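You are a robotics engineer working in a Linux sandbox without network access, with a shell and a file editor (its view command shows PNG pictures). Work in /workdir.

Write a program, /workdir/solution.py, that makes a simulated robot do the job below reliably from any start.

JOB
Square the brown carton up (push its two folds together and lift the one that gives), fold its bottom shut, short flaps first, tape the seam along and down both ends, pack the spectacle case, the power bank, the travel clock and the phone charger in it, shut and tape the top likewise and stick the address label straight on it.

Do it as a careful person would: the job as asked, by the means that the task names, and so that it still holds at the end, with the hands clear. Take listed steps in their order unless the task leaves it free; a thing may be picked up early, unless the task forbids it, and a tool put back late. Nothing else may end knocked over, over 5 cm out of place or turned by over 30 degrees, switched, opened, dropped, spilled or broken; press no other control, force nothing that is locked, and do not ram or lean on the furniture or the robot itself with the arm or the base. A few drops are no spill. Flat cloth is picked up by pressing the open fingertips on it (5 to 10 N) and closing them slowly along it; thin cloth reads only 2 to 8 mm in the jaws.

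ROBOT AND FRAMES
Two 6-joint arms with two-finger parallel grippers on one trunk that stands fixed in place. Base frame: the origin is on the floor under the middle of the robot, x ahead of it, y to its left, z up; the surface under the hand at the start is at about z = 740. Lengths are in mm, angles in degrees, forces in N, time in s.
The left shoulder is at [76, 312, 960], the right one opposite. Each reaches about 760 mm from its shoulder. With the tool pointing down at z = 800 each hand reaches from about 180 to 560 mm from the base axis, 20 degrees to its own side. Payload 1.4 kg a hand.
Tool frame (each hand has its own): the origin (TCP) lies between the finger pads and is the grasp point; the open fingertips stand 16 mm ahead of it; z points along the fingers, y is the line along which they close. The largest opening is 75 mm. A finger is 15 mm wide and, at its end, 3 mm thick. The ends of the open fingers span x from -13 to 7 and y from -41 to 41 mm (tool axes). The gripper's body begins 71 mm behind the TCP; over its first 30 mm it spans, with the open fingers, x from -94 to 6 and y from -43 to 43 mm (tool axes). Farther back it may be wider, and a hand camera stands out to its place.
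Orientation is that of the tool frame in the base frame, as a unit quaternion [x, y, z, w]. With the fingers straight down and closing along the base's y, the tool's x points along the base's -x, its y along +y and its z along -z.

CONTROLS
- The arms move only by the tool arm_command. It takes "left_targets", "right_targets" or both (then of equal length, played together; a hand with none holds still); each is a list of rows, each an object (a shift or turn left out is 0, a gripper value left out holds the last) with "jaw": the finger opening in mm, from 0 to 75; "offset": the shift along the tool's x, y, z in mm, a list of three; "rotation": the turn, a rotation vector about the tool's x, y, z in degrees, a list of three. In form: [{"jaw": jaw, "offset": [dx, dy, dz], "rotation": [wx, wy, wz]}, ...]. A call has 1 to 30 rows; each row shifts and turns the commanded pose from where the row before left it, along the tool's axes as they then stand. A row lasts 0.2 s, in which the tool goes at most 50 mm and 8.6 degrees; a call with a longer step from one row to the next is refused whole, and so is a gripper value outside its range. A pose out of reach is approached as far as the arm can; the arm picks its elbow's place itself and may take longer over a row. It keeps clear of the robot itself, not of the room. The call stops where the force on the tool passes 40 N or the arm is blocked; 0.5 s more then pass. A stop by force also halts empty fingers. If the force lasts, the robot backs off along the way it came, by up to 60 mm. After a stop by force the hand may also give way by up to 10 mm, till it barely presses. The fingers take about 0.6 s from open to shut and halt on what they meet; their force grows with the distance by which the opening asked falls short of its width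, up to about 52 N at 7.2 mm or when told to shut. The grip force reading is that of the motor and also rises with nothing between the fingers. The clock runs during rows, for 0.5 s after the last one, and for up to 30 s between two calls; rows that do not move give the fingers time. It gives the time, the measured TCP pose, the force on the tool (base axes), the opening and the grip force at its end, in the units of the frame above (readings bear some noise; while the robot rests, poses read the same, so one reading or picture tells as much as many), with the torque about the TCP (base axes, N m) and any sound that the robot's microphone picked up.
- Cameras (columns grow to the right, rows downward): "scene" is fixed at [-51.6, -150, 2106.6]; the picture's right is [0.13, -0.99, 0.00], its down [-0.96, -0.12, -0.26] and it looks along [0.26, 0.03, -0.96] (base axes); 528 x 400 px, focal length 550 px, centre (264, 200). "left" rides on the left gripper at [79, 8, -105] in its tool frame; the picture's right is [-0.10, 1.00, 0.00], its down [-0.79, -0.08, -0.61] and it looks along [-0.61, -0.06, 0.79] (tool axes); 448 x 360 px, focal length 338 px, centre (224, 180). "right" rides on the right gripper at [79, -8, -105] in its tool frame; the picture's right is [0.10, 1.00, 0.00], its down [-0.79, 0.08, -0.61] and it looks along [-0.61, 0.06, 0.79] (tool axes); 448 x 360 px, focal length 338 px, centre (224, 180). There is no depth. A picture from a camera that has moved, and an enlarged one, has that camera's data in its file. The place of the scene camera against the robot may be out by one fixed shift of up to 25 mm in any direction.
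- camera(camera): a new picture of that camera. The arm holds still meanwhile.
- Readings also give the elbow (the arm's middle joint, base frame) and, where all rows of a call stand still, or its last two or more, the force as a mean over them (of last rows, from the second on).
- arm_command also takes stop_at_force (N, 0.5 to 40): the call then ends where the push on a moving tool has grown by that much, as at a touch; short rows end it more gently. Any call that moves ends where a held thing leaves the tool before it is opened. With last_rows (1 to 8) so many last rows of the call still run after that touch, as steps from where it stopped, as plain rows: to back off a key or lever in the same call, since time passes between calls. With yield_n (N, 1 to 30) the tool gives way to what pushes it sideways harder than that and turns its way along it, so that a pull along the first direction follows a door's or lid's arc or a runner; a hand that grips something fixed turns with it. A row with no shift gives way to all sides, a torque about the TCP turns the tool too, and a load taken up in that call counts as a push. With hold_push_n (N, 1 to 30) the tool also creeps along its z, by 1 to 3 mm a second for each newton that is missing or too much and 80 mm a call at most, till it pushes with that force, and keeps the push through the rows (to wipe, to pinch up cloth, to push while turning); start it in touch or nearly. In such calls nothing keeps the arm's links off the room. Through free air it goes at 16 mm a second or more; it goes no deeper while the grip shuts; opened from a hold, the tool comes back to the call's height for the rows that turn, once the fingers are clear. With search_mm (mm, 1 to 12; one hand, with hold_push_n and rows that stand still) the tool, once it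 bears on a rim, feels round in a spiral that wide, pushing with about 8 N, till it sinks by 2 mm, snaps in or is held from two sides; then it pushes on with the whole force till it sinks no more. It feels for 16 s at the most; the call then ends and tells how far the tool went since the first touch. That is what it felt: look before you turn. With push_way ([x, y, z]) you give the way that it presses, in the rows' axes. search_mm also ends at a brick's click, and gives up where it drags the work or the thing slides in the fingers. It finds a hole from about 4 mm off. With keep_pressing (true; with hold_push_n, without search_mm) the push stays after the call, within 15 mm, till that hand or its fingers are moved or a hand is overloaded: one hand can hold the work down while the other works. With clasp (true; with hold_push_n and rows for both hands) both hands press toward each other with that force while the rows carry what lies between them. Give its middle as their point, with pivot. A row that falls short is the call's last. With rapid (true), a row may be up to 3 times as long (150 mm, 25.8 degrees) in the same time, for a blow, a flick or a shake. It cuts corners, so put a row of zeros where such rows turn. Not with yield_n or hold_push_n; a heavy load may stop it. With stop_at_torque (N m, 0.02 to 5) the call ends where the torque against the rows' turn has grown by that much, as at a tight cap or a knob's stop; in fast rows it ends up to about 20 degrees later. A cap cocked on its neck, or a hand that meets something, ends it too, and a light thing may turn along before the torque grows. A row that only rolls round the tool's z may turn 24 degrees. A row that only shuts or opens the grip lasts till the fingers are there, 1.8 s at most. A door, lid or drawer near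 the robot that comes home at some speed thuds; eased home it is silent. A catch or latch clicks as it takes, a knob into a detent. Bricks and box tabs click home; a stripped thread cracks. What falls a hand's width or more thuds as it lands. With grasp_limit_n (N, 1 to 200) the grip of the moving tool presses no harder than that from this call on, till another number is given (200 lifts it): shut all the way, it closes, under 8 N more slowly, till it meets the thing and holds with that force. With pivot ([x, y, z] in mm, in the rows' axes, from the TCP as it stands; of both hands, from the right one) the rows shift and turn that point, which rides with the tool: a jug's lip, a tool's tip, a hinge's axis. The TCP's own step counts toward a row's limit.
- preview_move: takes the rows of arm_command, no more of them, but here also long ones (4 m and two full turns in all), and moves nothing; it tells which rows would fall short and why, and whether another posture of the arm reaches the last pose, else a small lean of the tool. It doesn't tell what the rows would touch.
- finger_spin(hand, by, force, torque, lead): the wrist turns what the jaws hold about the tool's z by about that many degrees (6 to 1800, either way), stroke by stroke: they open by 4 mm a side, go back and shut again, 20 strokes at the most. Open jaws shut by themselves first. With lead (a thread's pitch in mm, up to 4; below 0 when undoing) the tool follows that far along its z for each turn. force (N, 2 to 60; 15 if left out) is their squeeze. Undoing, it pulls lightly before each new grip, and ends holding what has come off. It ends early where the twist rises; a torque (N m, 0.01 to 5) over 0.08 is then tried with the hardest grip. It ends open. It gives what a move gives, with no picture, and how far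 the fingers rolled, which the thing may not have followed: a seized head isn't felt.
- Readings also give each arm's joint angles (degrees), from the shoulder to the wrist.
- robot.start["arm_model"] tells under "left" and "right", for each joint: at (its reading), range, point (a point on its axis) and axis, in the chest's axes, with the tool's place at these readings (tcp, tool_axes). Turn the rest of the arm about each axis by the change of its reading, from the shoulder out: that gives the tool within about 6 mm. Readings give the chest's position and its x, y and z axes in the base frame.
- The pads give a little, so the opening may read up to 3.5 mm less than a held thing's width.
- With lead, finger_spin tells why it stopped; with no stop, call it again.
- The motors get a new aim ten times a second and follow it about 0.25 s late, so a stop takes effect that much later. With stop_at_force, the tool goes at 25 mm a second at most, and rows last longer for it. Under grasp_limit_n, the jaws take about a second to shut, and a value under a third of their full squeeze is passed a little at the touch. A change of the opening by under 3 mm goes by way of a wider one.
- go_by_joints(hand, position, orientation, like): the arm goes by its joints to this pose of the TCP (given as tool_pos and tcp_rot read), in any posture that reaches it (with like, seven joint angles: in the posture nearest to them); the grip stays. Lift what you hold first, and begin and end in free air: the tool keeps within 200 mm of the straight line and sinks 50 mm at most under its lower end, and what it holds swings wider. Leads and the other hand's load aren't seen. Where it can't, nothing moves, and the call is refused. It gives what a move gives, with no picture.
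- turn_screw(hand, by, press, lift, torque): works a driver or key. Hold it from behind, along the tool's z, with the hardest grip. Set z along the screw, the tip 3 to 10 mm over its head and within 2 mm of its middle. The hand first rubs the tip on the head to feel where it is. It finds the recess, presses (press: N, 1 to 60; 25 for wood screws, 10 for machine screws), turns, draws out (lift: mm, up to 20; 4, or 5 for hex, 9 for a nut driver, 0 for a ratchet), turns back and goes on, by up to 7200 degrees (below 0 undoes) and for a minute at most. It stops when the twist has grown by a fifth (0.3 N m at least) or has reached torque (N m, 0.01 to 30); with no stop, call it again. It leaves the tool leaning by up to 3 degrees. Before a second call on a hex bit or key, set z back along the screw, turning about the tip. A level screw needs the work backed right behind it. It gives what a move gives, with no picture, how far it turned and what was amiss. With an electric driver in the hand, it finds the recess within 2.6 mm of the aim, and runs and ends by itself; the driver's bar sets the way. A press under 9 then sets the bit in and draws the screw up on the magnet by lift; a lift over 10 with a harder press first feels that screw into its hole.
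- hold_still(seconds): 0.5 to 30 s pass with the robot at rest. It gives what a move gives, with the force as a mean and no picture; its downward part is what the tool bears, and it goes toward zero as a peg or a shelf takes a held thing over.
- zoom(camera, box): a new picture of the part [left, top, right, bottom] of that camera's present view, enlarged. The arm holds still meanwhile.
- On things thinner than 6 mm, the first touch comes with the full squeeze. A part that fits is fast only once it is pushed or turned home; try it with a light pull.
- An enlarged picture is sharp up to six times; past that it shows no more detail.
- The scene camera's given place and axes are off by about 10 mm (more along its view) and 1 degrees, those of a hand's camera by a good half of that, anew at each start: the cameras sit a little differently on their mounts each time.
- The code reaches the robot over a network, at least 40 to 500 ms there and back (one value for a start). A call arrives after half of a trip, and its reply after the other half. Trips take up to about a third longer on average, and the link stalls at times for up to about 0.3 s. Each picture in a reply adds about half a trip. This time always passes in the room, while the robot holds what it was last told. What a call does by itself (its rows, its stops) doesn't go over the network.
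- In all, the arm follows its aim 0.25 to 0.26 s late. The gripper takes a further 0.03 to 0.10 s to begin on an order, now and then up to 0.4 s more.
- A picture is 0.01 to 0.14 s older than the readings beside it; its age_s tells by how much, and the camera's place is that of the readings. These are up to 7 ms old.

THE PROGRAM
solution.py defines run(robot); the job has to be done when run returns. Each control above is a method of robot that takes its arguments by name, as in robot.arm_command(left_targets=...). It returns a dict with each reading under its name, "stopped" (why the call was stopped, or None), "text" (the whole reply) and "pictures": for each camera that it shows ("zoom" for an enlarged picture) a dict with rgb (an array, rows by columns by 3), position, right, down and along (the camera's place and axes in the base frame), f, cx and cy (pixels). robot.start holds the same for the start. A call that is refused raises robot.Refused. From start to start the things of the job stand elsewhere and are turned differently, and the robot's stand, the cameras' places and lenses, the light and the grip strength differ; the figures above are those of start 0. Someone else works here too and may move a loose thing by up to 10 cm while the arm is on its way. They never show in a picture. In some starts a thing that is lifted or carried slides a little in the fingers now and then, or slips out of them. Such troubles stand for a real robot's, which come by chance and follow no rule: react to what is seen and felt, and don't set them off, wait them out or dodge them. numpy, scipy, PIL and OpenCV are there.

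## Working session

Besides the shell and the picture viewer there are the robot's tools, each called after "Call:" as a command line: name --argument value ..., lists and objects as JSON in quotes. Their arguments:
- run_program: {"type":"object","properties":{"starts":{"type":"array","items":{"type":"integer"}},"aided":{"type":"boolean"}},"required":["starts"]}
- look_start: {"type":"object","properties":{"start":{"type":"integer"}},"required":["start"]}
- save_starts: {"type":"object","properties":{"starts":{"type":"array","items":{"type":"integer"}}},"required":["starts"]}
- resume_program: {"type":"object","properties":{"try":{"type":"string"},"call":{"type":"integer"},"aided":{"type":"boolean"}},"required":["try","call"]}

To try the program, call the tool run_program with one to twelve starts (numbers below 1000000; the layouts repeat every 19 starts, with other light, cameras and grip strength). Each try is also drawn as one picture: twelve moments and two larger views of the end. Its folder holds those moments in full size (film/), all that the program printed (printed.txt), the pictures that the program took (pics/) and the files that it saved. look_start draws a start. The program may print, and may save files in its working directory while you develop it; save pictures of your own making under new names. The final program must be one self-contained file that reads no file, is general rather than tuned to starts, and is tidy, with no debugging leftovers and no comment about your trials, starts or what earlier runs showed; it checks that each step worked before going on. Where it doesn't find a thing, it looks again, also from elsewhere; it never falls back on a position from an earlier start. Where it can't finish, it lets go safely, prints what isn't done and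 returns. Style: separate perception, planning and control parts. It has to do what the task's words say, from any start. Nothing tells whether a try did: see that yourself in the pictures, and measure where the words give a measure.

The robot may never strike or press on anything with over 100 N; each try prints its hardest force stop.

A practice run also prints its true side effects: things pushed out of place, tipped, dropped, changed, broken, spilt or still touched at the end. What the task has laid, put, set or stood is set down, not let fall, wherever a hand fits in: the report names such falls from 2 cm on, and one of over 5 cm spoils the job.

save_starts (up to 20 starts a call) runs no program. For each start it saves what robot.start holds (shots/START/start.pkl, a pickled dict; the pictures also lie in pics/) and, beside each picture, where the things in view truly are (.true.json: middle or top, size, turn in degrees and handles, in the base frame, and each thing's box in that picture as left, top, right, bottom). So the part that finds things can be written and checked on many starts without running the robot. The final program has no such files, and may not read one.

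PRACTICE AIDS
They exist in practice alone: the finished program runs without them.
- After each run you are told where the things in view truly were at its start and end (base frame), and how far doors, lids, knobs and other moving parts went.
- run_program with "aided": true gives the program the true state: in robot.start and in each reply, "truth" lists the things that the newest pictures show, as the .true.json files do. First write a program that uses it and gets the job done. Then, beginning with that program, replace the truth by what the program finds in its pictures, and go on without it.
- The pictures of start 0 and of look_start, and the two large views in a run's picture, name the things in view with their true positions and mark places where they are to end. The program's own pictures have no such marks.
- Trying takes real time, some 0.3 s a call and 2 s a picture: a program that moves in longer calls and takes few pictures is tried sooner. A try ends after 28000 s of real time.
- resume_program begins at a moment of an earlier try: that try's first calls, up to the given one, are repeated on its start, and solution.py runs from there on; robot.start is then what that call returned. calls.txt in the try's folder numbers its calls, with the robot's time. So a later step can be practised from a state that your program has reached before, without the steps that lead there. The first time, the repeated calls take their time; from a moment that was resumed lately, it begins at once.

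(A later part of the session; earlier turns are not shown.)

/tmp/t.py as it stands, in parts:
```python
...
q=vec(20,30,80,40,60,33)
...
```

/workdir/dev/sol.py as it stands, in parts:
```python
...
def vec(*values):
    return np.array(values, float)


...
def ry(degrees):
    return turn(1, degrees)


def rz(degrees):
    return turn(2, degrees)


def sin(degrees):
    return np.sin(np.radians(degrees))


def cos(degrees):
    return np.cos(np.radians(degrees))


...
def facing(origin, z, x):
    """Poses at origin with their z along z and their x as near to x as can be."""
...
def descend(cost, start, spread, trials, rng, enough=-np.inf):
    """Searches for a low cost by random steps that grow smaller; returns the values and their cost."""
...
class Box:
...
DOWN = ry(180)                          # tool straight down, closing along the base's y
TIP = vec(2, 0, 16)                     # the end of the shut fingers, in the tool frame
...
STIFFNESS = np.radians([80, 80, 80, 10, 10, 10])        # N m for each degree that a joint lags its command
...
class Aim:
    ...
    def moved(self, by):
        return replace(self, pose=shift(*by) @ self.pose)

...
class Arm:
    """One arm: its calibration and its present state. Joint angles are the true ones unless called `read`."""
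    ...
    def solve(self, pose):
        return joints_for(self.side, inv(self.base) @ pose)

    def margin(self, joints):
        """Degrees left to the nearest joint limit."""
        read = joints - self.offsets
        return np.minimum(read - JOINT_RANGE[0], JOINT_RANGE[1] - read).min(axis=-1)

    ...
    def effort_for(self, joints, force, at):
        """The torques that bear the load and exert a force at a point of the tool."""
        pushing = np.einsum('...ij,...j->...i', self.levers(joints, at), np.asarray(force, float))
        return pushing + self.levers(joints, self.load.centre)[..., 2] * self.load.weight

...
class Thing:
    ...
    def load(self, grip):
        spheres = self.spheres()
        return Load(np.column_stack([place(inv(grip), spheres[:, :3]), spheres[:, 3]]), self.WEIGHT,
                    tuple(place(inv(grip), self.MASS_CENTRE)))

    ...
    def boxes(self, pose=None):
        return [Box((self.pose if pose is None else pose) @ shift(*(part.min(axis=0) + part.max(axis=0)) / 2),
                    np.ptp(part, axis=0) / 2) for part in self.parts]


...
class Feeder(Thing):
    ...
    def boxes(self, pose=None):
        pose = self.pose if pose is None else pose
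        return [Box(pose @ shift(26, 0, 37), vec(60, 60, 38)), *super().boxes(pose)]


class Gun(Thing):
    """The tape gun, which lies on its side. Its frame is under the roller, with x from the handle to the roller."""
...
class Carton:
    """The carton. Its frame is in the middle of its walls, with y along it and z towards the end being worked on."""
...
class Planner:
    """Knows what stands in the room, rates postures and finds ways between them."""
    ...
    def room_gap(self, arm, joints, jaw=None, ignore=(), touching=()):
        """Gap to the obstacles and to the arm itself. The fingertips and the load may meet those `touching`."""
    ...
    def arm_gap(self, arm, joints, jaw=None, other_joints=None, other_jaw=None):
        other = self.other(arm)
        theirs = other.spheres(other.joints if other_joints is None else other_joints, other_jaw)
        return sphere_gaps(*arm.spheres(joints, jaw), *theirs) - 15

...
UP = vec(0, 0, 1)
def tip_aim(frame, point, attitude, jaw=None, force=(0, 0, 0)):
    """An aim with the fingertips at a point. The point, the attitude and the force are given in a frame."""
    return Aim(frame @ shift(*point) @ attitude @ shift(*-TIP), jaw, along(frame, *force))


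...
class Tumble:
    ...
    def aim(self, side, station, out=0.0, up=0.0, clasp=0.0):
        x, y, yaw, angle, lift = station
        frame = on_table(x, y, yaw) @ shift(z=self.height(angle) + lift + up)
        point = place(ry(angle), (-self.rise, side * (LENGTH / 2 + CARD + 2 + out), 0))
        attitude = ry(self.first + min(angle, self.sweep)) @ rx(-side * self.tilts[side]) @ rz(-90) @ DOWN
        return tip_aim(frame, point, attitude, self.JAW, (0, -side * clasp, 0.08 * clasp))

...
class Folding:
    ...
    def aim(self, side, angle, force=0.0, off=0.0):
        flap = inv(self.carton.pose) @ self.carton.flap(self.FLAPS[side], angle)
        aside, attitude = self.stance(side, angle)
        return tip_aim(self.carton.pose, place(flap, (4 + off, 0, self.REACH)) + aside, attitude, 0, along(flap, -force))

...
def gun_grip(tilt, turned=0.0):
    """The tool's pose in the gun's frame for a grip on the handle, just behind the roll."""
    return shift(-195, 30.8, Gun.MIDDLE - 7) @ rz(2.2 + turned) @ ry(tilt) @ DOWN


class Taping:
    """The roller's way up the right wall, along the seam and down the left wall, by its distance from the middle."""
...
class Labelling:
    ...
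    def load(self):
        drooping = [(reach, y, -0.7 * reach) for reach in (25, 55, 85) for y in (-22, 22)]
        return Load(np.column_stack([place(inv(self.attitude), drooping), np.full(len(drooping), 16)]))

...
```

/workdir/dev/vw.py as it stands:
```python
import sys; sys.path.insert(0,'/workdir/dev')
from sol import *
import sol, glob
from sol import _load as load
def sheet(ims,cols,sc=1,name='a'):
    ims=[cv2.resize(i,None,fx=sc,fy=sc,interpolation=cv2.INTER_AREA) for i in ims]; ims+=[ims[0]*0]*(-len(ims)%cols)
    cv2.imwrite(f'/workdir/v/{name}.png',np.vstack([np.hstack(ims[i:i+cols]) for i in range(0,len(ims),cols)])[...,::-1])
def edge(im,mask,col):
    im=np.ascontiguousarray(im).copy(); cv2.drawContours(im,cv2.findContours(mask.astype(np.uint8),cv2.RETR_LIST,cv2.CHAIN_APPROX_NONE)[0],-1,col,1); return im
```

```bash
cd /workdir && cat > /tmp/a.py <<'EOF'
import sys; sys.path.insert(0,'dev')
from vw import *
L,R=Arm('l',1),Arm('r',-1); rng=np.random.default_rng(0); P=Planner((L,R),rng); L.width=0; R.width=22; g=Gun()
def trial(shut,x,y,tau,yaw=0):
    c=Carton(x,y,yaw,90,(90,)*4,lying=False,other_end_shut=shut); grip=gun_grip(tau,180); w=Taping(c,grip); R.load=g.load(grip); P.obstacles['carton']=c.boxes()
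    P.obstacles['leaflet']=[Box(facing((x+100+55,-210,883),(-cos(21),0,sin(21)),(0,0,1)),vec(168,235,2))]
    aims=[w.aim(s,pull=2) for s in (w.EDGE-6,w.EDGE+20,w.END)]; q=R.solve(np.array([m.pose for m in aims])); q=np.vstack([q,q+R.effort_for(q,[m.force for m in aims],aims[0].at)/STIFFNESS])
    def cost(v):
        a=tip_aim(c.top,(np.clip(v[0],-65,65),np.clip(v[1],-90,90),0),rz(v[2])@ry(np.clip(v[3],-40,10))@rz(v[4])@DOWN,0); j=L.solve(a.pose); l=j+L.effort_for(j,-12*UP,TIP)/STIFFNESS
        return -min(P.arm_gap(L,j,0,q[:3]).min(),P.arm_gap(L,l,0,q[3:]).min(),3*min(L.margin(j),L.margin(l)+2,L.margin(L.solve(a.moved(30*UP).pose)))+10,P.room_gap(L,j,0,(),('carton',))+20)
    best=min((descend(cost,vec(-50,40,-50,-30,r),vec(15,40,30,12,50),250,rng) for r in (-60,0,45,100)),key=lambda b:b[1])
    print(shut,x,y,tau,yaw,'gap %.0f'%-best[1],best[0].round(),'Rmargin',R.margin(q).min().round())
for x,y,tau,yaw in ((390,-140,3,0),(390,-180,3,0),(390,-100,3,0),(390,-140,-6,0),(390,-140,3,10),(390,-140,3,-10),(420,-140,3,0),(420,-175,3,0)): trial(False,x,y,tau,yaw)
for x,y,tau,yaw in ((390,-140,3,0),(390,-180,3,0),(420,-140,3,0),(420,-175,3,0)): trial(True,x,y,tau,yaw)
EOF
time python3 /tmp/a.py
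```

```text
False 390 -140 3 0 gap 3 [-60.  63. -40. -25.  10.] Rmargin 10.0
False 390 -180 3 0 gap -6 [-55.  73. -42. -28.   6.] Rmargin 11.0
False 390 -100 3 0 gap 10 [-58.  22. -61. -31.  10.] Rmargin 9.0
False 390 -140 -6 0 gap 3 [-98.   4. -72. -44.  25.] Rmargin 19.0
False 390 -140 3 10 gap -4 [-54.  53. -46. -51.   9.] Rmargin 15.0
False 390 -140 3 -10 gap -1 [-52.  38. -60. -25.  25.] Rmargin 5.0
False 420 -140 3 0 gap 3 [-80.  33. -63. -30.  19.] Rmargin 13.0
False 420 -175 3 0 gap -2 [-92.  66. -52. -28.  15.] Rmargin 14.0
True 390 -140 3 0 gap 2 [-75.  -9. -84. -42.  42.] Rmargin 10.0
True 390 -180 3 0 gap -9 [-70.  52. -68. -30.  29.] Rmargin 11.0
True 420 -140 3 0 gap 2 [-69.   3. -80. -36.  36.] Rmargin 13.0
True 420 -175 3 0 gap -9 [-52.  74. -45. -26.   8.] Rmargin 14.0
real	0m16.056s
user	0m15.823s
sys	0m0.079s
```

```bash
cd /workdir && wc -l src/*.py dev/*.py && cat build.sh && cat src/10_geometry.py src/20_robot.py
```

```text
   163 src/10_geometry.py
   181 src/20_robot.py
   157 src/30_things.py
   173 src/40_views.py
   189 src/45_finding.py
   159 src/50_planning.py
   260 src/55_movements.py
   189 src/60_control.py
   209 src/65_handling.py
   395 src/70_job.py
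    30 dev/acc.py
    36 dev/acc2.py
    20 dev/acc3.py
    59 dev/cal.py
    39 dev/cal2.py
    12 dev/cal3.py
    26 dev/cal4.py
    31 dev/cal5.py
    30 dev/cal6.py
    15 dev/dry.py
    53 dev/dryrun.py
    18 dev/ed.py
    38 dev/geo.py
    32 dev/gun.py
    93 dev/harness.py
    15 dev/k0.py
    46 dev/kin.py
   100 dev/lab.py
    15 dev/mont.py
    13 dev/pic.py
  2169 dev/sol.py
    21 dev/t.py
    13 dev/vc.py
     9 dev/vw.py
  5008 total
#!/bin/bash
# build.sh "dict(stop=3)"  -> development build;  build.sh final -> the finished file
cd /workdir
if [ "$1" = final ]; then cat src/*.py | grep -v -E '^\s*(dbg|keep)\(' > solution.py
else (echo "import os; os.environ['OMP_NUM_THREADS']=os.environ['OPENBLAS_NUM_THREADS']='1'"; cat src/*.py; sed "s|__CFG__|${1:-dict()}|" dev/harness.py; cat dev/patch.py 2>/dev/null) > solution.py; cp solution.py dev/sol.py; fi
python3 -c "import ast;ast.parse(open('solution.py').read())"
"""Squares up a flat carton, shuts and tapes its bottom, packs it, shuts and tapes its top and labels it.

The parts, in order: geometry, models of the robot and the things, perception, planning, control, the job.
Lengths are in mm, angles in degrees, forces in N. A pose is a 4 x 4 matrix in the base frame.
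"""
from dataclasses import dataclass, field, replace
from itertools import combinations, product

import cv2
import numpy as np
from numpy.linalg import inv, norm
from scipy.sparse.csgraph import dijkstra
from scipy.spatial.distance import cdist
from scipy.spatial.transform import Rotation


class Setback(Exception):
    """A step did not work out."""


# ======================================================================================================
# GEOMETRY
# ======================================================================================================

def vec(*values):
    return np.array(values, float)


def unit(v):
    return np.asarray(v, float) / np.maximum(norm(v, axis=-1, keepdims=True), 1e-9)


def shift(x=0.0, y=0.0, z=0.0):
    pose = np.eye(4)
    pose[:3, 3] = x, y, z
    return pose


def turn(axis, degrees):
    """Rotation about a coordinate axis; an array of angles gives an array of poses."""
    angle = np.radians(degrees)
    i, j = (axis + 1) % 3, (axis + 2) % 3
    pose = np.zeros(np.shape(angle) + (4, 4))
    pose[..., axis, axis] = pose[..., 3, 3] = 1
    pose[..., i, i] = pose[..., j, j] = np.cos(angle)
    pose[..., j, i] = np.sin(angle)
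    pose[..., i, j] = -np.sin(angle)
    return pose


def rx(degrees):
    return turn(0, degrees)


def ry(degrees):
    return turn(1, degrees)


def rz(degrees):
    return turn(2, degrees)


def sin(degrees):
    return np.sin(np.radians(degrees))


def cos(degrees):
    return np.cos(np.radians(degrees))


def atan2(y, x):
    return np.degrees(np.arctan2(y, x))


def wrap(degrees, period=360):
    return (degrees + period / 2) % period - period / 2


def spin(rotation_vector):
    pose = np.eye(4)
    pose[:3, :3] = Rotation.from_rotvec(rotation_vector, degrees=True).as_matrix()
    return pose


def spin_of(pose):
    return Rotation.from_matrix(pose[:3, :3]).as_rotvec(degrees=True)


def heading(pose):
    return atan2(pose[1, 0], pose[0, 0])


def place(pose, points):
    """Points given in a pose's frame, in the base frame."""
    return np.asarray(points, float) @ pose[:3, :3].T + pose[:3, 3]


def along(pose, x=0.0, y=0.0, z=0.0):
    """A vector given in a pose's axes, in the base axes."""
    return pose[:3, :3] @ vec(x, y, z)


def apart(a, b):
    """Distance and angle between two poses."""
    return norm(a[:3, 3] - b[:3, 3]), norm(spin_of(inv(a) @ b))


def blend(a, b, share, pivot=(0, 0, 0)):
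    """The pose part of the way from a to b, with the pivot going straight."""
    pose = a @ spin(share * spin_of(inv(a) @ b))
    pose[:3, 3] += (1 - share) * place(a, pivot) + share * place(b, pivot) - place(pose, pivot)
    return pose


def facing(origin, z, x):
    """Poses at origin with their z along z and their x as near to x as can be."""
    z = unit(z)
    y = unit(np.cross(z, x))
    pose = np.zeros(z.shape[:-1] + (4, 4))
    pose[..., :3, :] = np.stack([np.cross(y, z), y, z, np.broadcast_to(origin, z.shape)], axis=-1)
    pose[..., 3, 3] = 1
    return pose


def descend(cost, start, spread, trials, rng, enough=-np.inf):
    """Searches for a low cost by random steps that grow smaller; returns the values and their cost."""
    best, least = start, cost(start)
    for step in np.geomspace(1, 0.06, trials):
        if least < enough:
            break
        trial = best + step * spread * rng.normal(size=len(start))
        best, least = min((best, least), (trial, cost(trial)), key=lambda pair: pair[1])
    return best, least


def robust_fit(residuals, start, spread, scales):
    """Gauss-Newton steps that heed outliers less and less. `residuals` gives the errors and their weights."""
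    values = start
    for scale in scales:
        errors, weights = residuals(values)
        slopes = np.column_stack([residuals(values + step)[0] - errors for step in 1e-3 * np.eye(len(start))]) / 1e-3
        weights = weights / (1 + (errors / scale) ** 2 / 2) ** 2 / max(scale / 2, 1) ** 2
        values = values - np.linalg.solve(slopes.T * weights @ slopes + np.diag(spread ** -2),
                                          slopes.T @ (weights * errors) + (values - start) / spread ** 2)
    return values


CUBE = np.array(list(product((-1, 1), repeat=3)), float)


@dataclass
class Box:
    pose: np.ndarray
    half: np.ndarray

    def corners(self):
        return place(self.pose, CUBE * self.half)

    def distance(self, points):
        beyond = np.abs((points - self.pose[:3, 3]) @ self.pose[:3, :3]) - self.half
        return norm(np.maximum(beyond, 0), axis=-1) + np.minimum(beyond.max(axis=-1), 0)


# ======================================================================================================
# MODEL OF THE ROBOT
# ======================================================================================================

TABLE = 740.0
DOWN = ry(180)                          # tool straight down, closing along the base's y
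TIP = vec(2, 0, 16)                     # the end of the shut fingers, in the tool frame
OPEN = 75.0
FLANGE = ry(90) @ shift(44, 0, 166.3)   # from the last joint to the tool
UPPER_ARM, FOREARM, FOREARM_RISE, WRIST_LINK = 264.0, 245.0, 60.0, 74.0
JOINT_RANGE = np.array([[-148, -88, 24, -88, 2, -118], [173, 118, 175, 88, 178, 118]], float)
STIFFNESS = np.radians([80, 80, 80, 10, 10, 10])        # N m for each degree that a joint lags its command
FRICTION = vec(0.3, 0.83, 0.48, 0.35, 0.42, 0.42)       # degrees of lag before a joint moves
FLEX = vec(0.06, 0.06, 0.06, 0.33, 0.2, 0.2)            # degrees for each N m, unseen by the motors
PLAY = vec(0.15, 0.25, 0.12, 0.1, 0.13, 0)              # degrees, taken up on the side of the load
LINK_WEIGHTS = ((1, (0, 0, 132), 12.2), (2, (122, 0, 30), 8.3), (3, (37, 0, 0), 4.5),
                (4, (0, 0, 0), 3.4), (5, (85, 0, 0), 7.4))
ROBOT_BODY = [Box(shift(-40, 0, 871), vec(200, 455, 24)), Box(shift(0, 0, 1150), vec(70, 70, 260)),
              Box(shift(10, 0, 1450), vec(100, 150, 110))]


def link_frames(side, joints):
    """The frames of the six joints and of the tool; side is 1 for the left arm and -1 for the right."""
    q = np.moveaxis(np.asarray(joints, float), -1, 0)
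    frames = [shift(60, 300 * side, 960) @ rz(-side * q[0])]
    for step in (shift(20) @ ry(q[1]), shift(z=UPPER_ARM) @ ry(q[2] - 90),
                 shift(FOREARM, 0, FOREARM_RISE) @ ry(q[3]), shift(WRIST_LINK) @ rz(side * (q[4] - 90)),
                 rx(-side * q[5]), FLANGE):
        frames.append(frames[-1] @ step)
    return frames


def joints_for(side, tool):
    """Inverse kinematics. A pose beyond reach comes out with the elbow past its range."""
    hand = shift(-60, -300 * side, -960) @ tool @ inv(FLANGE)
    azimuth = atan2(hand[..., 1, 3], hand[..., 0, 3])
    hand = rz(-azimuth) @ hand
    swing = np.degrees(np.arcsin(np.clip(hand[..., 1, 0], -1, 1)))
    pitch = wrap(atan2(-hand[..., 2, 0], hand[..., 0, 0]) - 60) + 60
    rolled = rz(-swing) @ ry(-pitch) @ hand
    out = hand[..., 0, 3] - 20 - WRIST_LINK * cos(pitch)
    up = hand[..., 2, 3] + WRIST_LINK * sin(pitch)
    lower = np.hypot(FOREARM, FOREARM_RISE)
    stretch = (out ** 2 + up ** 2 - UPPER_ARM ** 2 - lower ** 2) / (2 * UPPER_ARM * lower)
    bend = np.degrees(np.arccos(np.clip(stretch, -1, 1))) - 60 * np.maximum(stretch - 1, 0)
    shoulder = atan2(out, up) - atan2(lower * sin(bend), UPPER_ARM + lower * cos(bend))
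    elbow = bend + atan2(FOREARM_RISE, FOREARM)
    return np.stack([-side * azimuth, shoulder, elbow, pitch - shoulder - elbow + 90, 90 + side * swing,
                     -side * atan2(rolled[..., 2, 1], rolled[..., 1, 1])], axis=-1)


def levers(side, frames, point):
    """The torque on each joint for a unit force at a point along each base axis (6 x 3, in m)."""
    axes = [sign * frame[..., :3, column] for frame, column, sign
            in zip(frames, (2, 1, 1, 1, 2, 0), (-side, 1, 1, 1, side, -side))]
    arms = [point - frame[..., :3, 3] for frame in frames[:6]]
    return np.cross(np.stack(axes, axis=-2), np.stack(arms, axis=-2)) / 1000


def gravity_torques(side, joints):
    frames = link_frames(side, joints)
    return sum(-weight * levers(side, frames, place(frames[link], centre))[:, 2] * (np.arange(6) <= link)
               for link, centre, weight in LINK_WEIGHTS)


def sag(side, joints, effort=0.0):
    """How far the links lie from the motors' readings, under their weight and the motors' further effort."""
    torques = gravity_torques(side, joints) - effort
    return FLEX * torques + PLAY * np.tanh(torques / 0.05)


def hand_spheres(side, jaw):
    """Spheres (x, y, z, radius) in the tool frame that fill the hand, from the fingertips back."""
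    fingers = [(x, sign * (jaw / 2 + out), z, radius) for x, z, out, radius
               in ((2, 11, 1, 5), (-3, -2, 1, 9), (-6, -18, 2, 13), (-25, -28, 3, 13), (-8, -42, 5, 16),
                   (-38, -45, 5, 18), (-70, -52, 4, 18)) for sign in (-1, 1)]
    body = [(x, y, -69, 17) for x in (-78, -44, -10) for y in (-27, 0, 27)]
    wrist = [(-44, 0, -100, 31), (-44, 0, -130, 31), (-44, 0, -166, 38)]
    camera = [(0, 0, -115, 15), (35, 0, -115, 15), (79, 8 * side, -112, 26)]
    return np.array(fingers + body + wrist + camera, float)


UPPER_ARM_SPHERES = np.array([(0, 0, z, 40) for z in np.linspace(UPPER_ARM, 0, 7)])
FOREARM_SPHERES = np.array([(x, 0, FOREARM_RISE, radius) for x, radius
                            in zip(np.linspace(24, FOREARM, 7), (48, 48, 40, 36, 36, 36, 43))])
WRIST_SPHERES = np.array([(40, 0, 55, 33), (WRIST_LINK, 0, 62, 39)], float)


@dataclass
class Load:
    """What a hand carries, in the tool frame."""
    spheres: np.ndarray = field(default_factory=lambda: np.zeros((0, 4)))
    weight: float = 0.0
    centre: tuple = (0, 0, 0)


@dataclass
class Aim:
    """Where a tool is to be, with which opening, and the force that its point `at` is to exert."""
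    pose: np.ndarray
    jaw: float = None
    force: tuple = (0, 0, 0)
    at: tuple = tuple(TIP)

    def moved(self, by):
        return replace(self, pose=shift(*by) @ self.pose)

    def pressing(self, force):
        return replace(self, force=force)

    def towards(self, other, share):
        force = (1 - share) * vec(*self.force) + share * vec(*other.force)
        return replace(other, pose=blend(self.pose, other.pose, share, other.at), force=force)


class Arm:
    """One arm: its calibration and its present state. Joint angles are the true ones unless called `read`."""

    def __init__(self, name, side):
        self.name, self.side = name, side
        self.offsets = np.zeros(6)      # true joint angles less their readings
        self.base = np.eye(4)           # true place of the arm against its drawing
        self.mount = np.eye(4)          # the hand camera in the tool frame, as the robot gives it
        self.mount_error = np.eye(4)    # the true camera against that
        self.table_tint = np.zeros(3)   # the colour in which that camera sees the table
        self.load = Load()
        self.read = np.zeros(6)
        self.effort = np.zeros(6)       # torques asked for beyond the arm's own weight
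        self.width = OPEN

    @property
    def joints(self):
        return self.read + self.offsets + sag(self.side, self.read, self.effort)

    @property
    def pose(self):
        return self.tool(self.joints)

    @property
    def camera(self):
        return self.mount @ self.mount_error

    def mount_in(self, picture):
        """The camera's mount by a picture's data, which also makes up for the rounding of the joint readings."""
        return inv(link_frames(self.side, self.read)[-1]) @ facing(picture['position'], picture['along'], picture['right'])

    @property
    def tip(self):
        return place(self.pose, TIP)

    def tool(self, joints):
        return self.base @ link_frames(self.side, joints)[-1]

    def solve(self, pose):
        return joints_for(self.side, inv(self.base) @ pose)

    def margin(self, joints):
        """Degrees left to the nearest joint limit."""
        read = joints - self.offsets
        return np.minimum(read - JOINT_RANGE[0], JOINT_RANGE[1] - read).min(axis=-1)

    def levers(self, joints, point):
        frames = link_frames(self.side, joints)
        return levers(self.side, frames, (frames[-1] @ vec(*point, 1))[..., :3])

    def effort_for(self, joints, force, at):
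        """The torques that bear the load and exert a force at a point of the tool."""
        pushing = np.einsum('...ij,...j->...i', self.levers(joints, at), np.asarray(force, float))
        return pushing + self.levers(joints, self.load.centre)[..., 2] * self.load.weight

    def spheres(self, joints, jaw=None):
        """Centres and radii of the spheres that fill the hand, its load, the wrist, forearm and upper arm."""
        frames = link_frames(self.side, joints)
        hand = np.vstack([hand_spheres(self.side, self.width if jaw is None else jaw), self.load.spheres])
        parts = ((frames[6], hand), (frames[3], WRIST_SPHERES), (frames[2], FOREARM_SPHERES),
                 (frames[1], UPPER_ARM_SPHERES))
        centres = [own[:, :3] @ np.swapaxes(frame[..., :3, :3], -1, -2) + frame[..., None, :3, 3]
                   for frame, own in parts]
        return np.concatenate(centres, axis=-2) + self.base[:3, 3], np.concatenate([own[:, 3] for _, own in parts])
```

```bash
cd /workdir && cat src/30_things.py src/50_planning.py
```

```text
# ======================================================================================================
# MODELS OF THE THINGS
# ======================================================================================================

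def rounded_block(length, width, low, high, radius, bevel=0.0, centre=(0, 0)):
    """The corners of a block with rounded upright edges and a bevelled top and bottom."""
    angles = np.arange(0, 360, 22.5) + 11.25
    rim = np.column_stack([cos(angles), sin(angles)])
    core = np.sign(rim) * (vec(length, width) / 2 - radius) + centre
    layers = {(low, bevel), (low + bevel, 0), (high - bevel, 0), (high, bevel)}
    return np.vstack([np.column_stack([core + (radius - inset) * 1.01 * rim, np.full(len(rim), z)])
                      for z, inset in layers])


class Thing:
    """A rigid thing on the table. Its frame is on the table top, with x along its length."""

    WEIGHT, MASS_CENTRE = 1.0, (0, 0, 0)

    def __init__(self, name, colours, parts, symmetry=180):
        self.name, self.colours, self.parts, self.symmetry = name, colours, parts, symmetry
        self.pose = None
        self.low, self.high = np.vstack(parts).min(axis=0), np.vstack(parts).max(axis=0)
        self.size = self.high - self.low
        self.width, self.jaw = self.size[1], OPEN       # where it is gripped, and the opening for that

    def spheres(self):
        radius = self.size[2] / 2
        x, y = self.size[:2] / 2 - radius
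        return np.array([(a, b, radius, radius) for a in np.linspace(-x, x, int(x / 15) + 2) for b in (-y, y)])

    def load(self, grip):
        spheres = self.spheres()
        return Load(np.column_stack([place(inv(grip), spheres[:, :3]), spheres[:, 3]]), self.WEIGHT,
                    tuple(place(inv(grip), self.MASS_CENTRE)))

    def solids(self, pose=None):
        return [place(self.pose if pose is None else pose, part) for part in self.parts]

    def boxes(self, pose=None):
        return [Box((self.pose if pose is None else pose) @ shift(*(part.min(axis=0) + part.max(axis=0)) / 2),
                    np.ptp(part, axis=0) / 2) for part in self.parts]


def on_table(x, y, yaw=0.0):
    return shift(x, y, TABLE) @ rz(yaw)


def goods():
    """The things to pack, in the order in which they go in."""
    return [Thing('spectacle case', ('wine',), [rounded_block(135, 52, 0, 34, 18, 7)]),
            Thing('power bank', ('blue',), [rounded_block(92, 52, 0, 23, 6, 2)]),
            Thing('travel clock', ('green',), [rounded_block(54, 54, 0, 26, 8, 2)], 90),
            Thing('phone charger', ('white', 'grey'), [rounded_block(48, 42, 0, 28, 5, 2)])]


class Feeder(Thing):
    """The label feeder, known by the white label that lies on it. Its frame is under the middle of the label."""

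    LABEL = vec(114, 76, 75)    # the label's length and width, and its height over the table

    def __init__(self):
        length, width, height = self.LABEL
        super().__init__('address label', ('white', 'grey'), [rounded_block(length, width, height - 0.5, height, 2)])

    def boxes(self, pose=None):
        pose = self.pose if pose is None else pose
        return [Box(pose @ shift(26, 0, 37), vec(60, 60, 38)), *super().boxes(pose)]


class Gun(Thing):
    """The tape gun, which lies on its side. Its frame is under the roller, with x from the handle to the roller."""

    MIDDLE = 29.0       # the height of its middle plane as it lies
    ROLLER_RADIUS = 12.0
    JAW = 56.0
    ROLL = (-106, 60)
    WEIGHT, MASS_CENTRE = 3.7, (-125, 48, MIDDLE)
    SPHERES = vec(0, 0, MIDDLE, 0) + ([(0, 0, z, 13) for z in (-15, 0, 15)] + [(-35, 15, 0, 26), (-160, 65, -20, 15)]
                                      + [(-106 + 27 * cos(a), 60 + 27 * sin(a), 0, 32) for a in range(0, 360, 60)]
                                      + [(x, 30, 0, 17) for x in range(-170, -296, -22)])

    def __init__(self):
        hub = rounded_block(74, 74, 55, 56, 37, centre=self.ROLL)
        handle = place(shift(-230, 29.5) @ rz(2.2), rounded_block(130, 24, 13, 45, 5, 4))
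        super().__init__('tape gun', ('red',), [hub, handle], 360)
        self.width, self.jaw = 24.0, self.JAW

    def spheres(self):
        return self.SPHERES

    def boxes(self, pose=None):
        pose = self.pose if pose is None else pose
        roll = [Box(pose @ shift(*self.ROLL, 28) @ rz(angle), vec(52, 22, 28)) for angle in range(0, 180, 45)]
        return roll + [Box(pose @ shift(-25, 10, 28), vec(38, 23, 28)), super().boxes(pose)[1]]


LENGTH, WIDTH, CARD = 220.0, 150.0, 3.4         # inside the carton, and the thickness of its card
LONG_WALL, SHORT_WALL, FLAP, TUBE = 101.0, 93.0, 75.0, 252.0
NEAR, FAR, LEFT, RIGHT = range(4)


@dataclass
class Carton:
    """The carton. Its frame is in the middle of its walls, with y along it and z towards the end being worked on."""
    x: float
    y: float
    yaw: float = 0.0
    corner: float = 2.0             # the angle between its walls, 90 when square
    flaps: tuple = (0, 0, 0, 0)     # how far the near, far, left and right flap of that end are folded in
    lying: bool = True              # that end is towards the robot; else it is up
    other_end_shut: bool = False
    name = 'carton'

    @property
    def pose(self):
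        standing = LONG_WALL / 2 + CARD if self.other_end_shut else TUBE / 2
        height = CARD + WIDTH / 2 * sin(self.corner) if self.lying else standing
        return on_table(self.x, self.y, self.yaw) @ shift(z=height) @ ry(-90 * self.lying)

    @property
    def top(self):
        """The frame in the middle of the shut end's outer face."""
        return self.pose @ shift(z=LONG_WALL / 2 + CARD / 2)

    def wall(self, which):
        """A wall's frame, with x pointing out and z as the carton's, and the wall's length and height."""
        across = vec(sin(self.corner), -cos(self.corner), 0) * WIDTH / 2
        if which in (NEAR, FAR):
            return self.pose @ rz(180 * (which == NEAR)) @ shift(*across) @ shift(CARD / 2), LENGTH, LONG_WALL
        end = rz(180 * (which == RIGHT)) @ shift(y=LENGTH / 2) @ rz(self.corner) @ shift(CARD / 2)
        return self.pose @ end, WIDTH, SHORT_WALL

    def flap(self, which, angle):
        """A flap's frame in the middle of its hinge, with z along the flap and x out of its outer face."""
        wall, _, height = self.wall(which)
        return wall @ shift(z=height / 2) @ ry(-angle)

    def wall_boxes(self):
        """The walls, with the flaps of the other end while these stand open."""
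        below = CARD if self.other_end_shut else FLAP
        return [Box(wall @ shift(z=-below / 2), vec(CARD, length + CARD, height + below) / 2)
                for wall, length, height in map(self.wall, range(4))]

    def flap_boxes(self):
        return [Box(self.flap(which, angle) @ shift(z=FLAP / 2), vec(CARD, self.wall(which)[1] - CARD, FLAP) / 2)
                for which, angle in enumerate(self.flaps)]

    def boxes(self):
        return self.wall_boxes() + self.flap_boxes()

    def solids(self):
        flaps = [box.corners() for box in self.flap_boxes()]
        body = [box.corners() for box in self.wall_boxes()]
        return [np.vstack(body + flaps)] if np.ptp(self.flaps) < 8 else [np.vstack(body)] + flaps


# ======================================================================================================
# PLANNING
# ======================================================================================================

def sphere_gaps(centres, radii, other_centres, other_radii):
    """The smallest gap between two sets of spheres, for each posture."""
    squares = ((centres ** 2).sum(axis=-1)[..., :, None] + (other_centres ** 2).sum(axis=-1)[..., None, :]
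               - 2 * centres @ np.swapaxes(other_centres, -1, -2))
    return (np.sqrt(np.maximum(squares, 0)) - radii[:, None] - other_radii).min(axis=(-1, -2))


class Planner:
    """Knows what stands in the room, rates postures and finds ways between them."""

    FINGERTIPS = 4      # the first spheres of a hand

    def __init__(self, arms, rng):
        self.arms, self.rng = arms, rng
        self.obstacles = {'robot': ROBOT_BODY, 'table': [Box(shift(600, 0, TABLE - 100), vec(600, 1500, 100))],
                          'unseen sides': [Box(shift(0, y, 1000), vec(1500, 200, 900)) for y in (760, -1050)]}

    def other(self, arm):
        return self.arms[arm is self.arms[0]]

    def room_gap(self, arm, joints, jaw=None, ignore=(), touching=()):
        """Gap to the obstacles and to the arm itself. The fingertips and the load may meet those `touching`."""
        centres, radii = arm.spheres(joints, jaw)
        upper = len(radii) - len(UPPER_ARM_SPHERES)
        hand = upper - len(FOREARM_SPHERES) - len(WRIST_SPHERES)
        gap = sphere_gaps(centres[..., :hand, :], radii[:hand], centres[..., upper:, :], radii[upper:]) - 10
        moving = np.arange(len(radii) - 1)
        passive = np.r_[self.FINGERTIPS:hand - len(arm.load.spheres), hand:len(radii) - 1]
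        for name, boxes in self.obstacles.items():
            if name not in ignore:
                which = passive if name in touching else moving
                for box in boxes:
                    gap = np.minimum(gap, (box.distance(centres[..., which, :]) - radii[which]).min(axis=-1))
        return gap

    def arm_gap(self, arm, joints, jaw=None, other_joints=None, other_jaw=None):
        other = self.other(arm)
        theirs = other.spheres(other.joints if other_joints is None else other_joints, other_jaw)
        return sphere_gaps(*arm.spheres(joints, jaw), *theirs) - 15

    def gap(self, arm, joints, jaw=None, ignore=()):
        return np.minimum(self.room_gap(arm, joints, jaw, ignore), self.arm_gap(arm, joints, jaw))

    def strain(self, paths, ignore=(), touching=(), alone=False):
        """A cost for following aims, given for one arm or for both: 0 with room to spare all round."""
        cost, joints, jaws = 0.0, {}, {}
        for arm, aims in paths.items():
            joints[arm] = arm.solve(np.array([aim.pose for aim in aims]))
            jaws[arm] = max(arm.width if aim.jaw is None else aim.jaw for aim in aims)
            lean = arm.effort_for(joints[arm], [aim.force for aim in aims], aims[0].at) / STIFFNESS
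            margin = min(arm.margin(joints[arm]).min(), arm.margin(joints[arm] + lean).min() + 2)
            gap = self.room_gap(arm, joints[arm], jaws[arm], ignore, touching).min()
            own_gap = self.room_gap(arm, joints[arm] + lean, jaws[arm], set(self.obstacles) - {'robot'}).min()
            cost += max(8 - margin, 0) ** 2 / 8 + 10 * max(2 - margin, 0) + shortfall(gap, 12) + 3 * max(6 - own_gap, 0)
        if not alone:
            arm = next(iter(paths))
            other = self.other(arm)
            gap = self.arm_gap(arm, joints[arm], jaws[arm], joints.get(other), jaws.get(other)).min()
            cost += max(12 - gap, 0) ** 2 / 12
        return cost

    def best(self, paths_for, settings, penalty=None, **allowances):
        """Chooses the settings of a movement, each given as name: (usual value, spread), for the least strain."""
        usual, spread = np.array(list(settings.values()), float).T

        def cost(values):
            chosen, away = dict(zip(settings, values)), ((values - usual) / spread) ** 2
            return ((away + away ** 2).sum() + (penalty(**chosen) if penalty else 0)
                    + self.strain(paths_for(**chosen), **allowances))

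        values, least = descend(cost, usual, spread, 35 * len(usual), self.rng, enough=0.3)
        return dict(zip(settings, values)), least

    def look_postures(self, arm, targets, eye, spread, border=None):
        """Free postures whose hand camera is near an eye point and looks at some points, with a cost for each.

        With a border (a value of y) the arm keeps to its side of that instead of minding the other arm.
        """
        eyes = eye + spread * self.rng.normal(size=(1500, 3))
        towards = targets.mean(axis=0) - eyes
        cameras = facing(eyes, towards, self.rng.normal(size=eyes.shape)) @ rx(self.rng.uniform(-17, -6, len(eyes)))
        joints = arm.solve(cameras @ inv(arm.camera))
        good = np.flatnonzero((arm.margin(joints) > 5) & (norm(towards, axis=1) > 200))[:150]
        centres, radii = arm.spheres(joints[good], OPEN)
        aside = (self.arm_gap(arm, joints[good], OPEN) if border is None
                 else (arm.side * (centres[..., 1] - border) - radii).min(axis=-1))
        good = good[(aside > 20) & (self.room_gap(arm, joints[good], OPEN) > 28)]
        local = (targets - eyes[good, None]) @ cameras[good, :3, :3]
        out, down = np.abs(local[..., 0] / local[..., 2]), local[..., 1] / local[..., 2]
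        past_fingers = (down < np.maximum(out - 0.5, -0.2)) | (out < 0.2) & (down < 0.33)
        unseen = 1 - (past_fingers & (out < 0.62) & (down > -0.5)).mean(axis=1)
        return joints[good], norm(eyes[good] - eye, axis=1) + 0.4 * norm(joints[good] - arm.joints, axis=1) + 200 * unseen

    def look_posture(self, arm, targets, eye, border=None):
        for spread in (35, 70, 120, 200):
            joints, costs = self.look_postures(arm, np.atleast_2d(targets), eye, spread, border)
            if len(joints) >= 10:
                return joints[costs.argmin()]
        raise Setback(f'the {arm.name} camera has no place to look from')

    def varied_look_postures(self, arm, target, count):
        """Postures that look at a target and differ as much as can be, in a short round trip."""
        pool = np.vstack([self.look_postures(arm, target + 40 * self.rng.normal(size=(1, 3)),
                                             vec(300, 200 * arm.side, 1050), 130, -40)[0] for _ in range(8)])
        chosen = [arm.joints]
        for _ in range(count):
            chosen.append(pool[cdist(pool, chosen).min(axis=1).argmax()])
        tour = [chosen.pop(0)]
        while chosen:
            tour.append(chosen.pop(cdist(tour[-1:], chosen).argmin()))
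        return tour[1:]

    def free_together(self, goals, jaw):
        """Whether both arms can go straight to their goals at the same time."""
        shares = np.linspace(0, 1, 40)[:, None]
        (arm, own), (other, theirs) = [(arm, arm.joints + shares * (goal - arm.joints)) for arm, goal in goals.items()]
        gaps = (self.room_gap(arm, own, jaw), self.room_gap(other, theirs, jaw), self.arm_gap(arm, own, jaw, theirs, jaw))
        return all(gap.min() > min(20, gap[0] - 1, gap[-1] - 1) for gap in gaps)

    def route(self, arm, goal, jaw=None, ignore=()):
        """Postures to pass on the way to a goal, by a road map whose links are tested as they are needed."""
        ends = np.array([arm.joints, goal])
        end_gaps = self.gap(arm, ends, jaw, ignore)
        if end_gaps[1] < -12 or arm.margin(goal) < -1:
            raise Setback(f'the {arm.name} arm cannot take the pose that is needed')

        def free(joints, wanted):
            needed = np.minimum(wanted, (end_gaps - 2 + wanted / 60 * cdist(joints, ends)).min(axis=1))
            return self.gap(arm, joints, jaw, ignore) > needed

        for count, spread, wanted in ((0, 0, 22), (60, 20, 22), (120, 35, 15), (200, 25, 8), (250, 50, 4)):
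            shares = np.clip(self.rng.uniform(-0.3, 1.3, (count, 1)), 0, 1)
            scatter = spread * self.rng.random((count, 1)) * self.rng.normal(size=(count, 6))
            nodes = ends[0] + shares * (ends[1] - ends[0]) + scatter
            nodes = np.vstack([ends, nodes[(arm.margin(nodes) > 3) & free(nodes, wanted)] if count else nodes])
            lengths = cdist(nodes, nodes) ** 1.1 + 15
            tested = set()
            for _ in range(1 + 2 * count):
                _, before = dijkstra(lengths, indices=1, return_predecessors=True)
                if before[0] < 0:
                    break
                way = [0]
                while way[-1] != 1:
                    way.append(before[way[-1]])
                for a, b in zip(way, way[1:]):
                    steps = int(norm(nodes[a] - nodes[b]) / 3) + 2
                    if (a, b) not in tested and not free(np.linspace(nodes[a], nodes[b], steps), wanted).all():
                        lengths[a, b] = lengths[b, a] = 0
                        break
                    tested.add((a, b))
                else:
                    return list(nodes[way[1:]])
        raise Setback(f'the {arm.name} arm finds no free way')
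```

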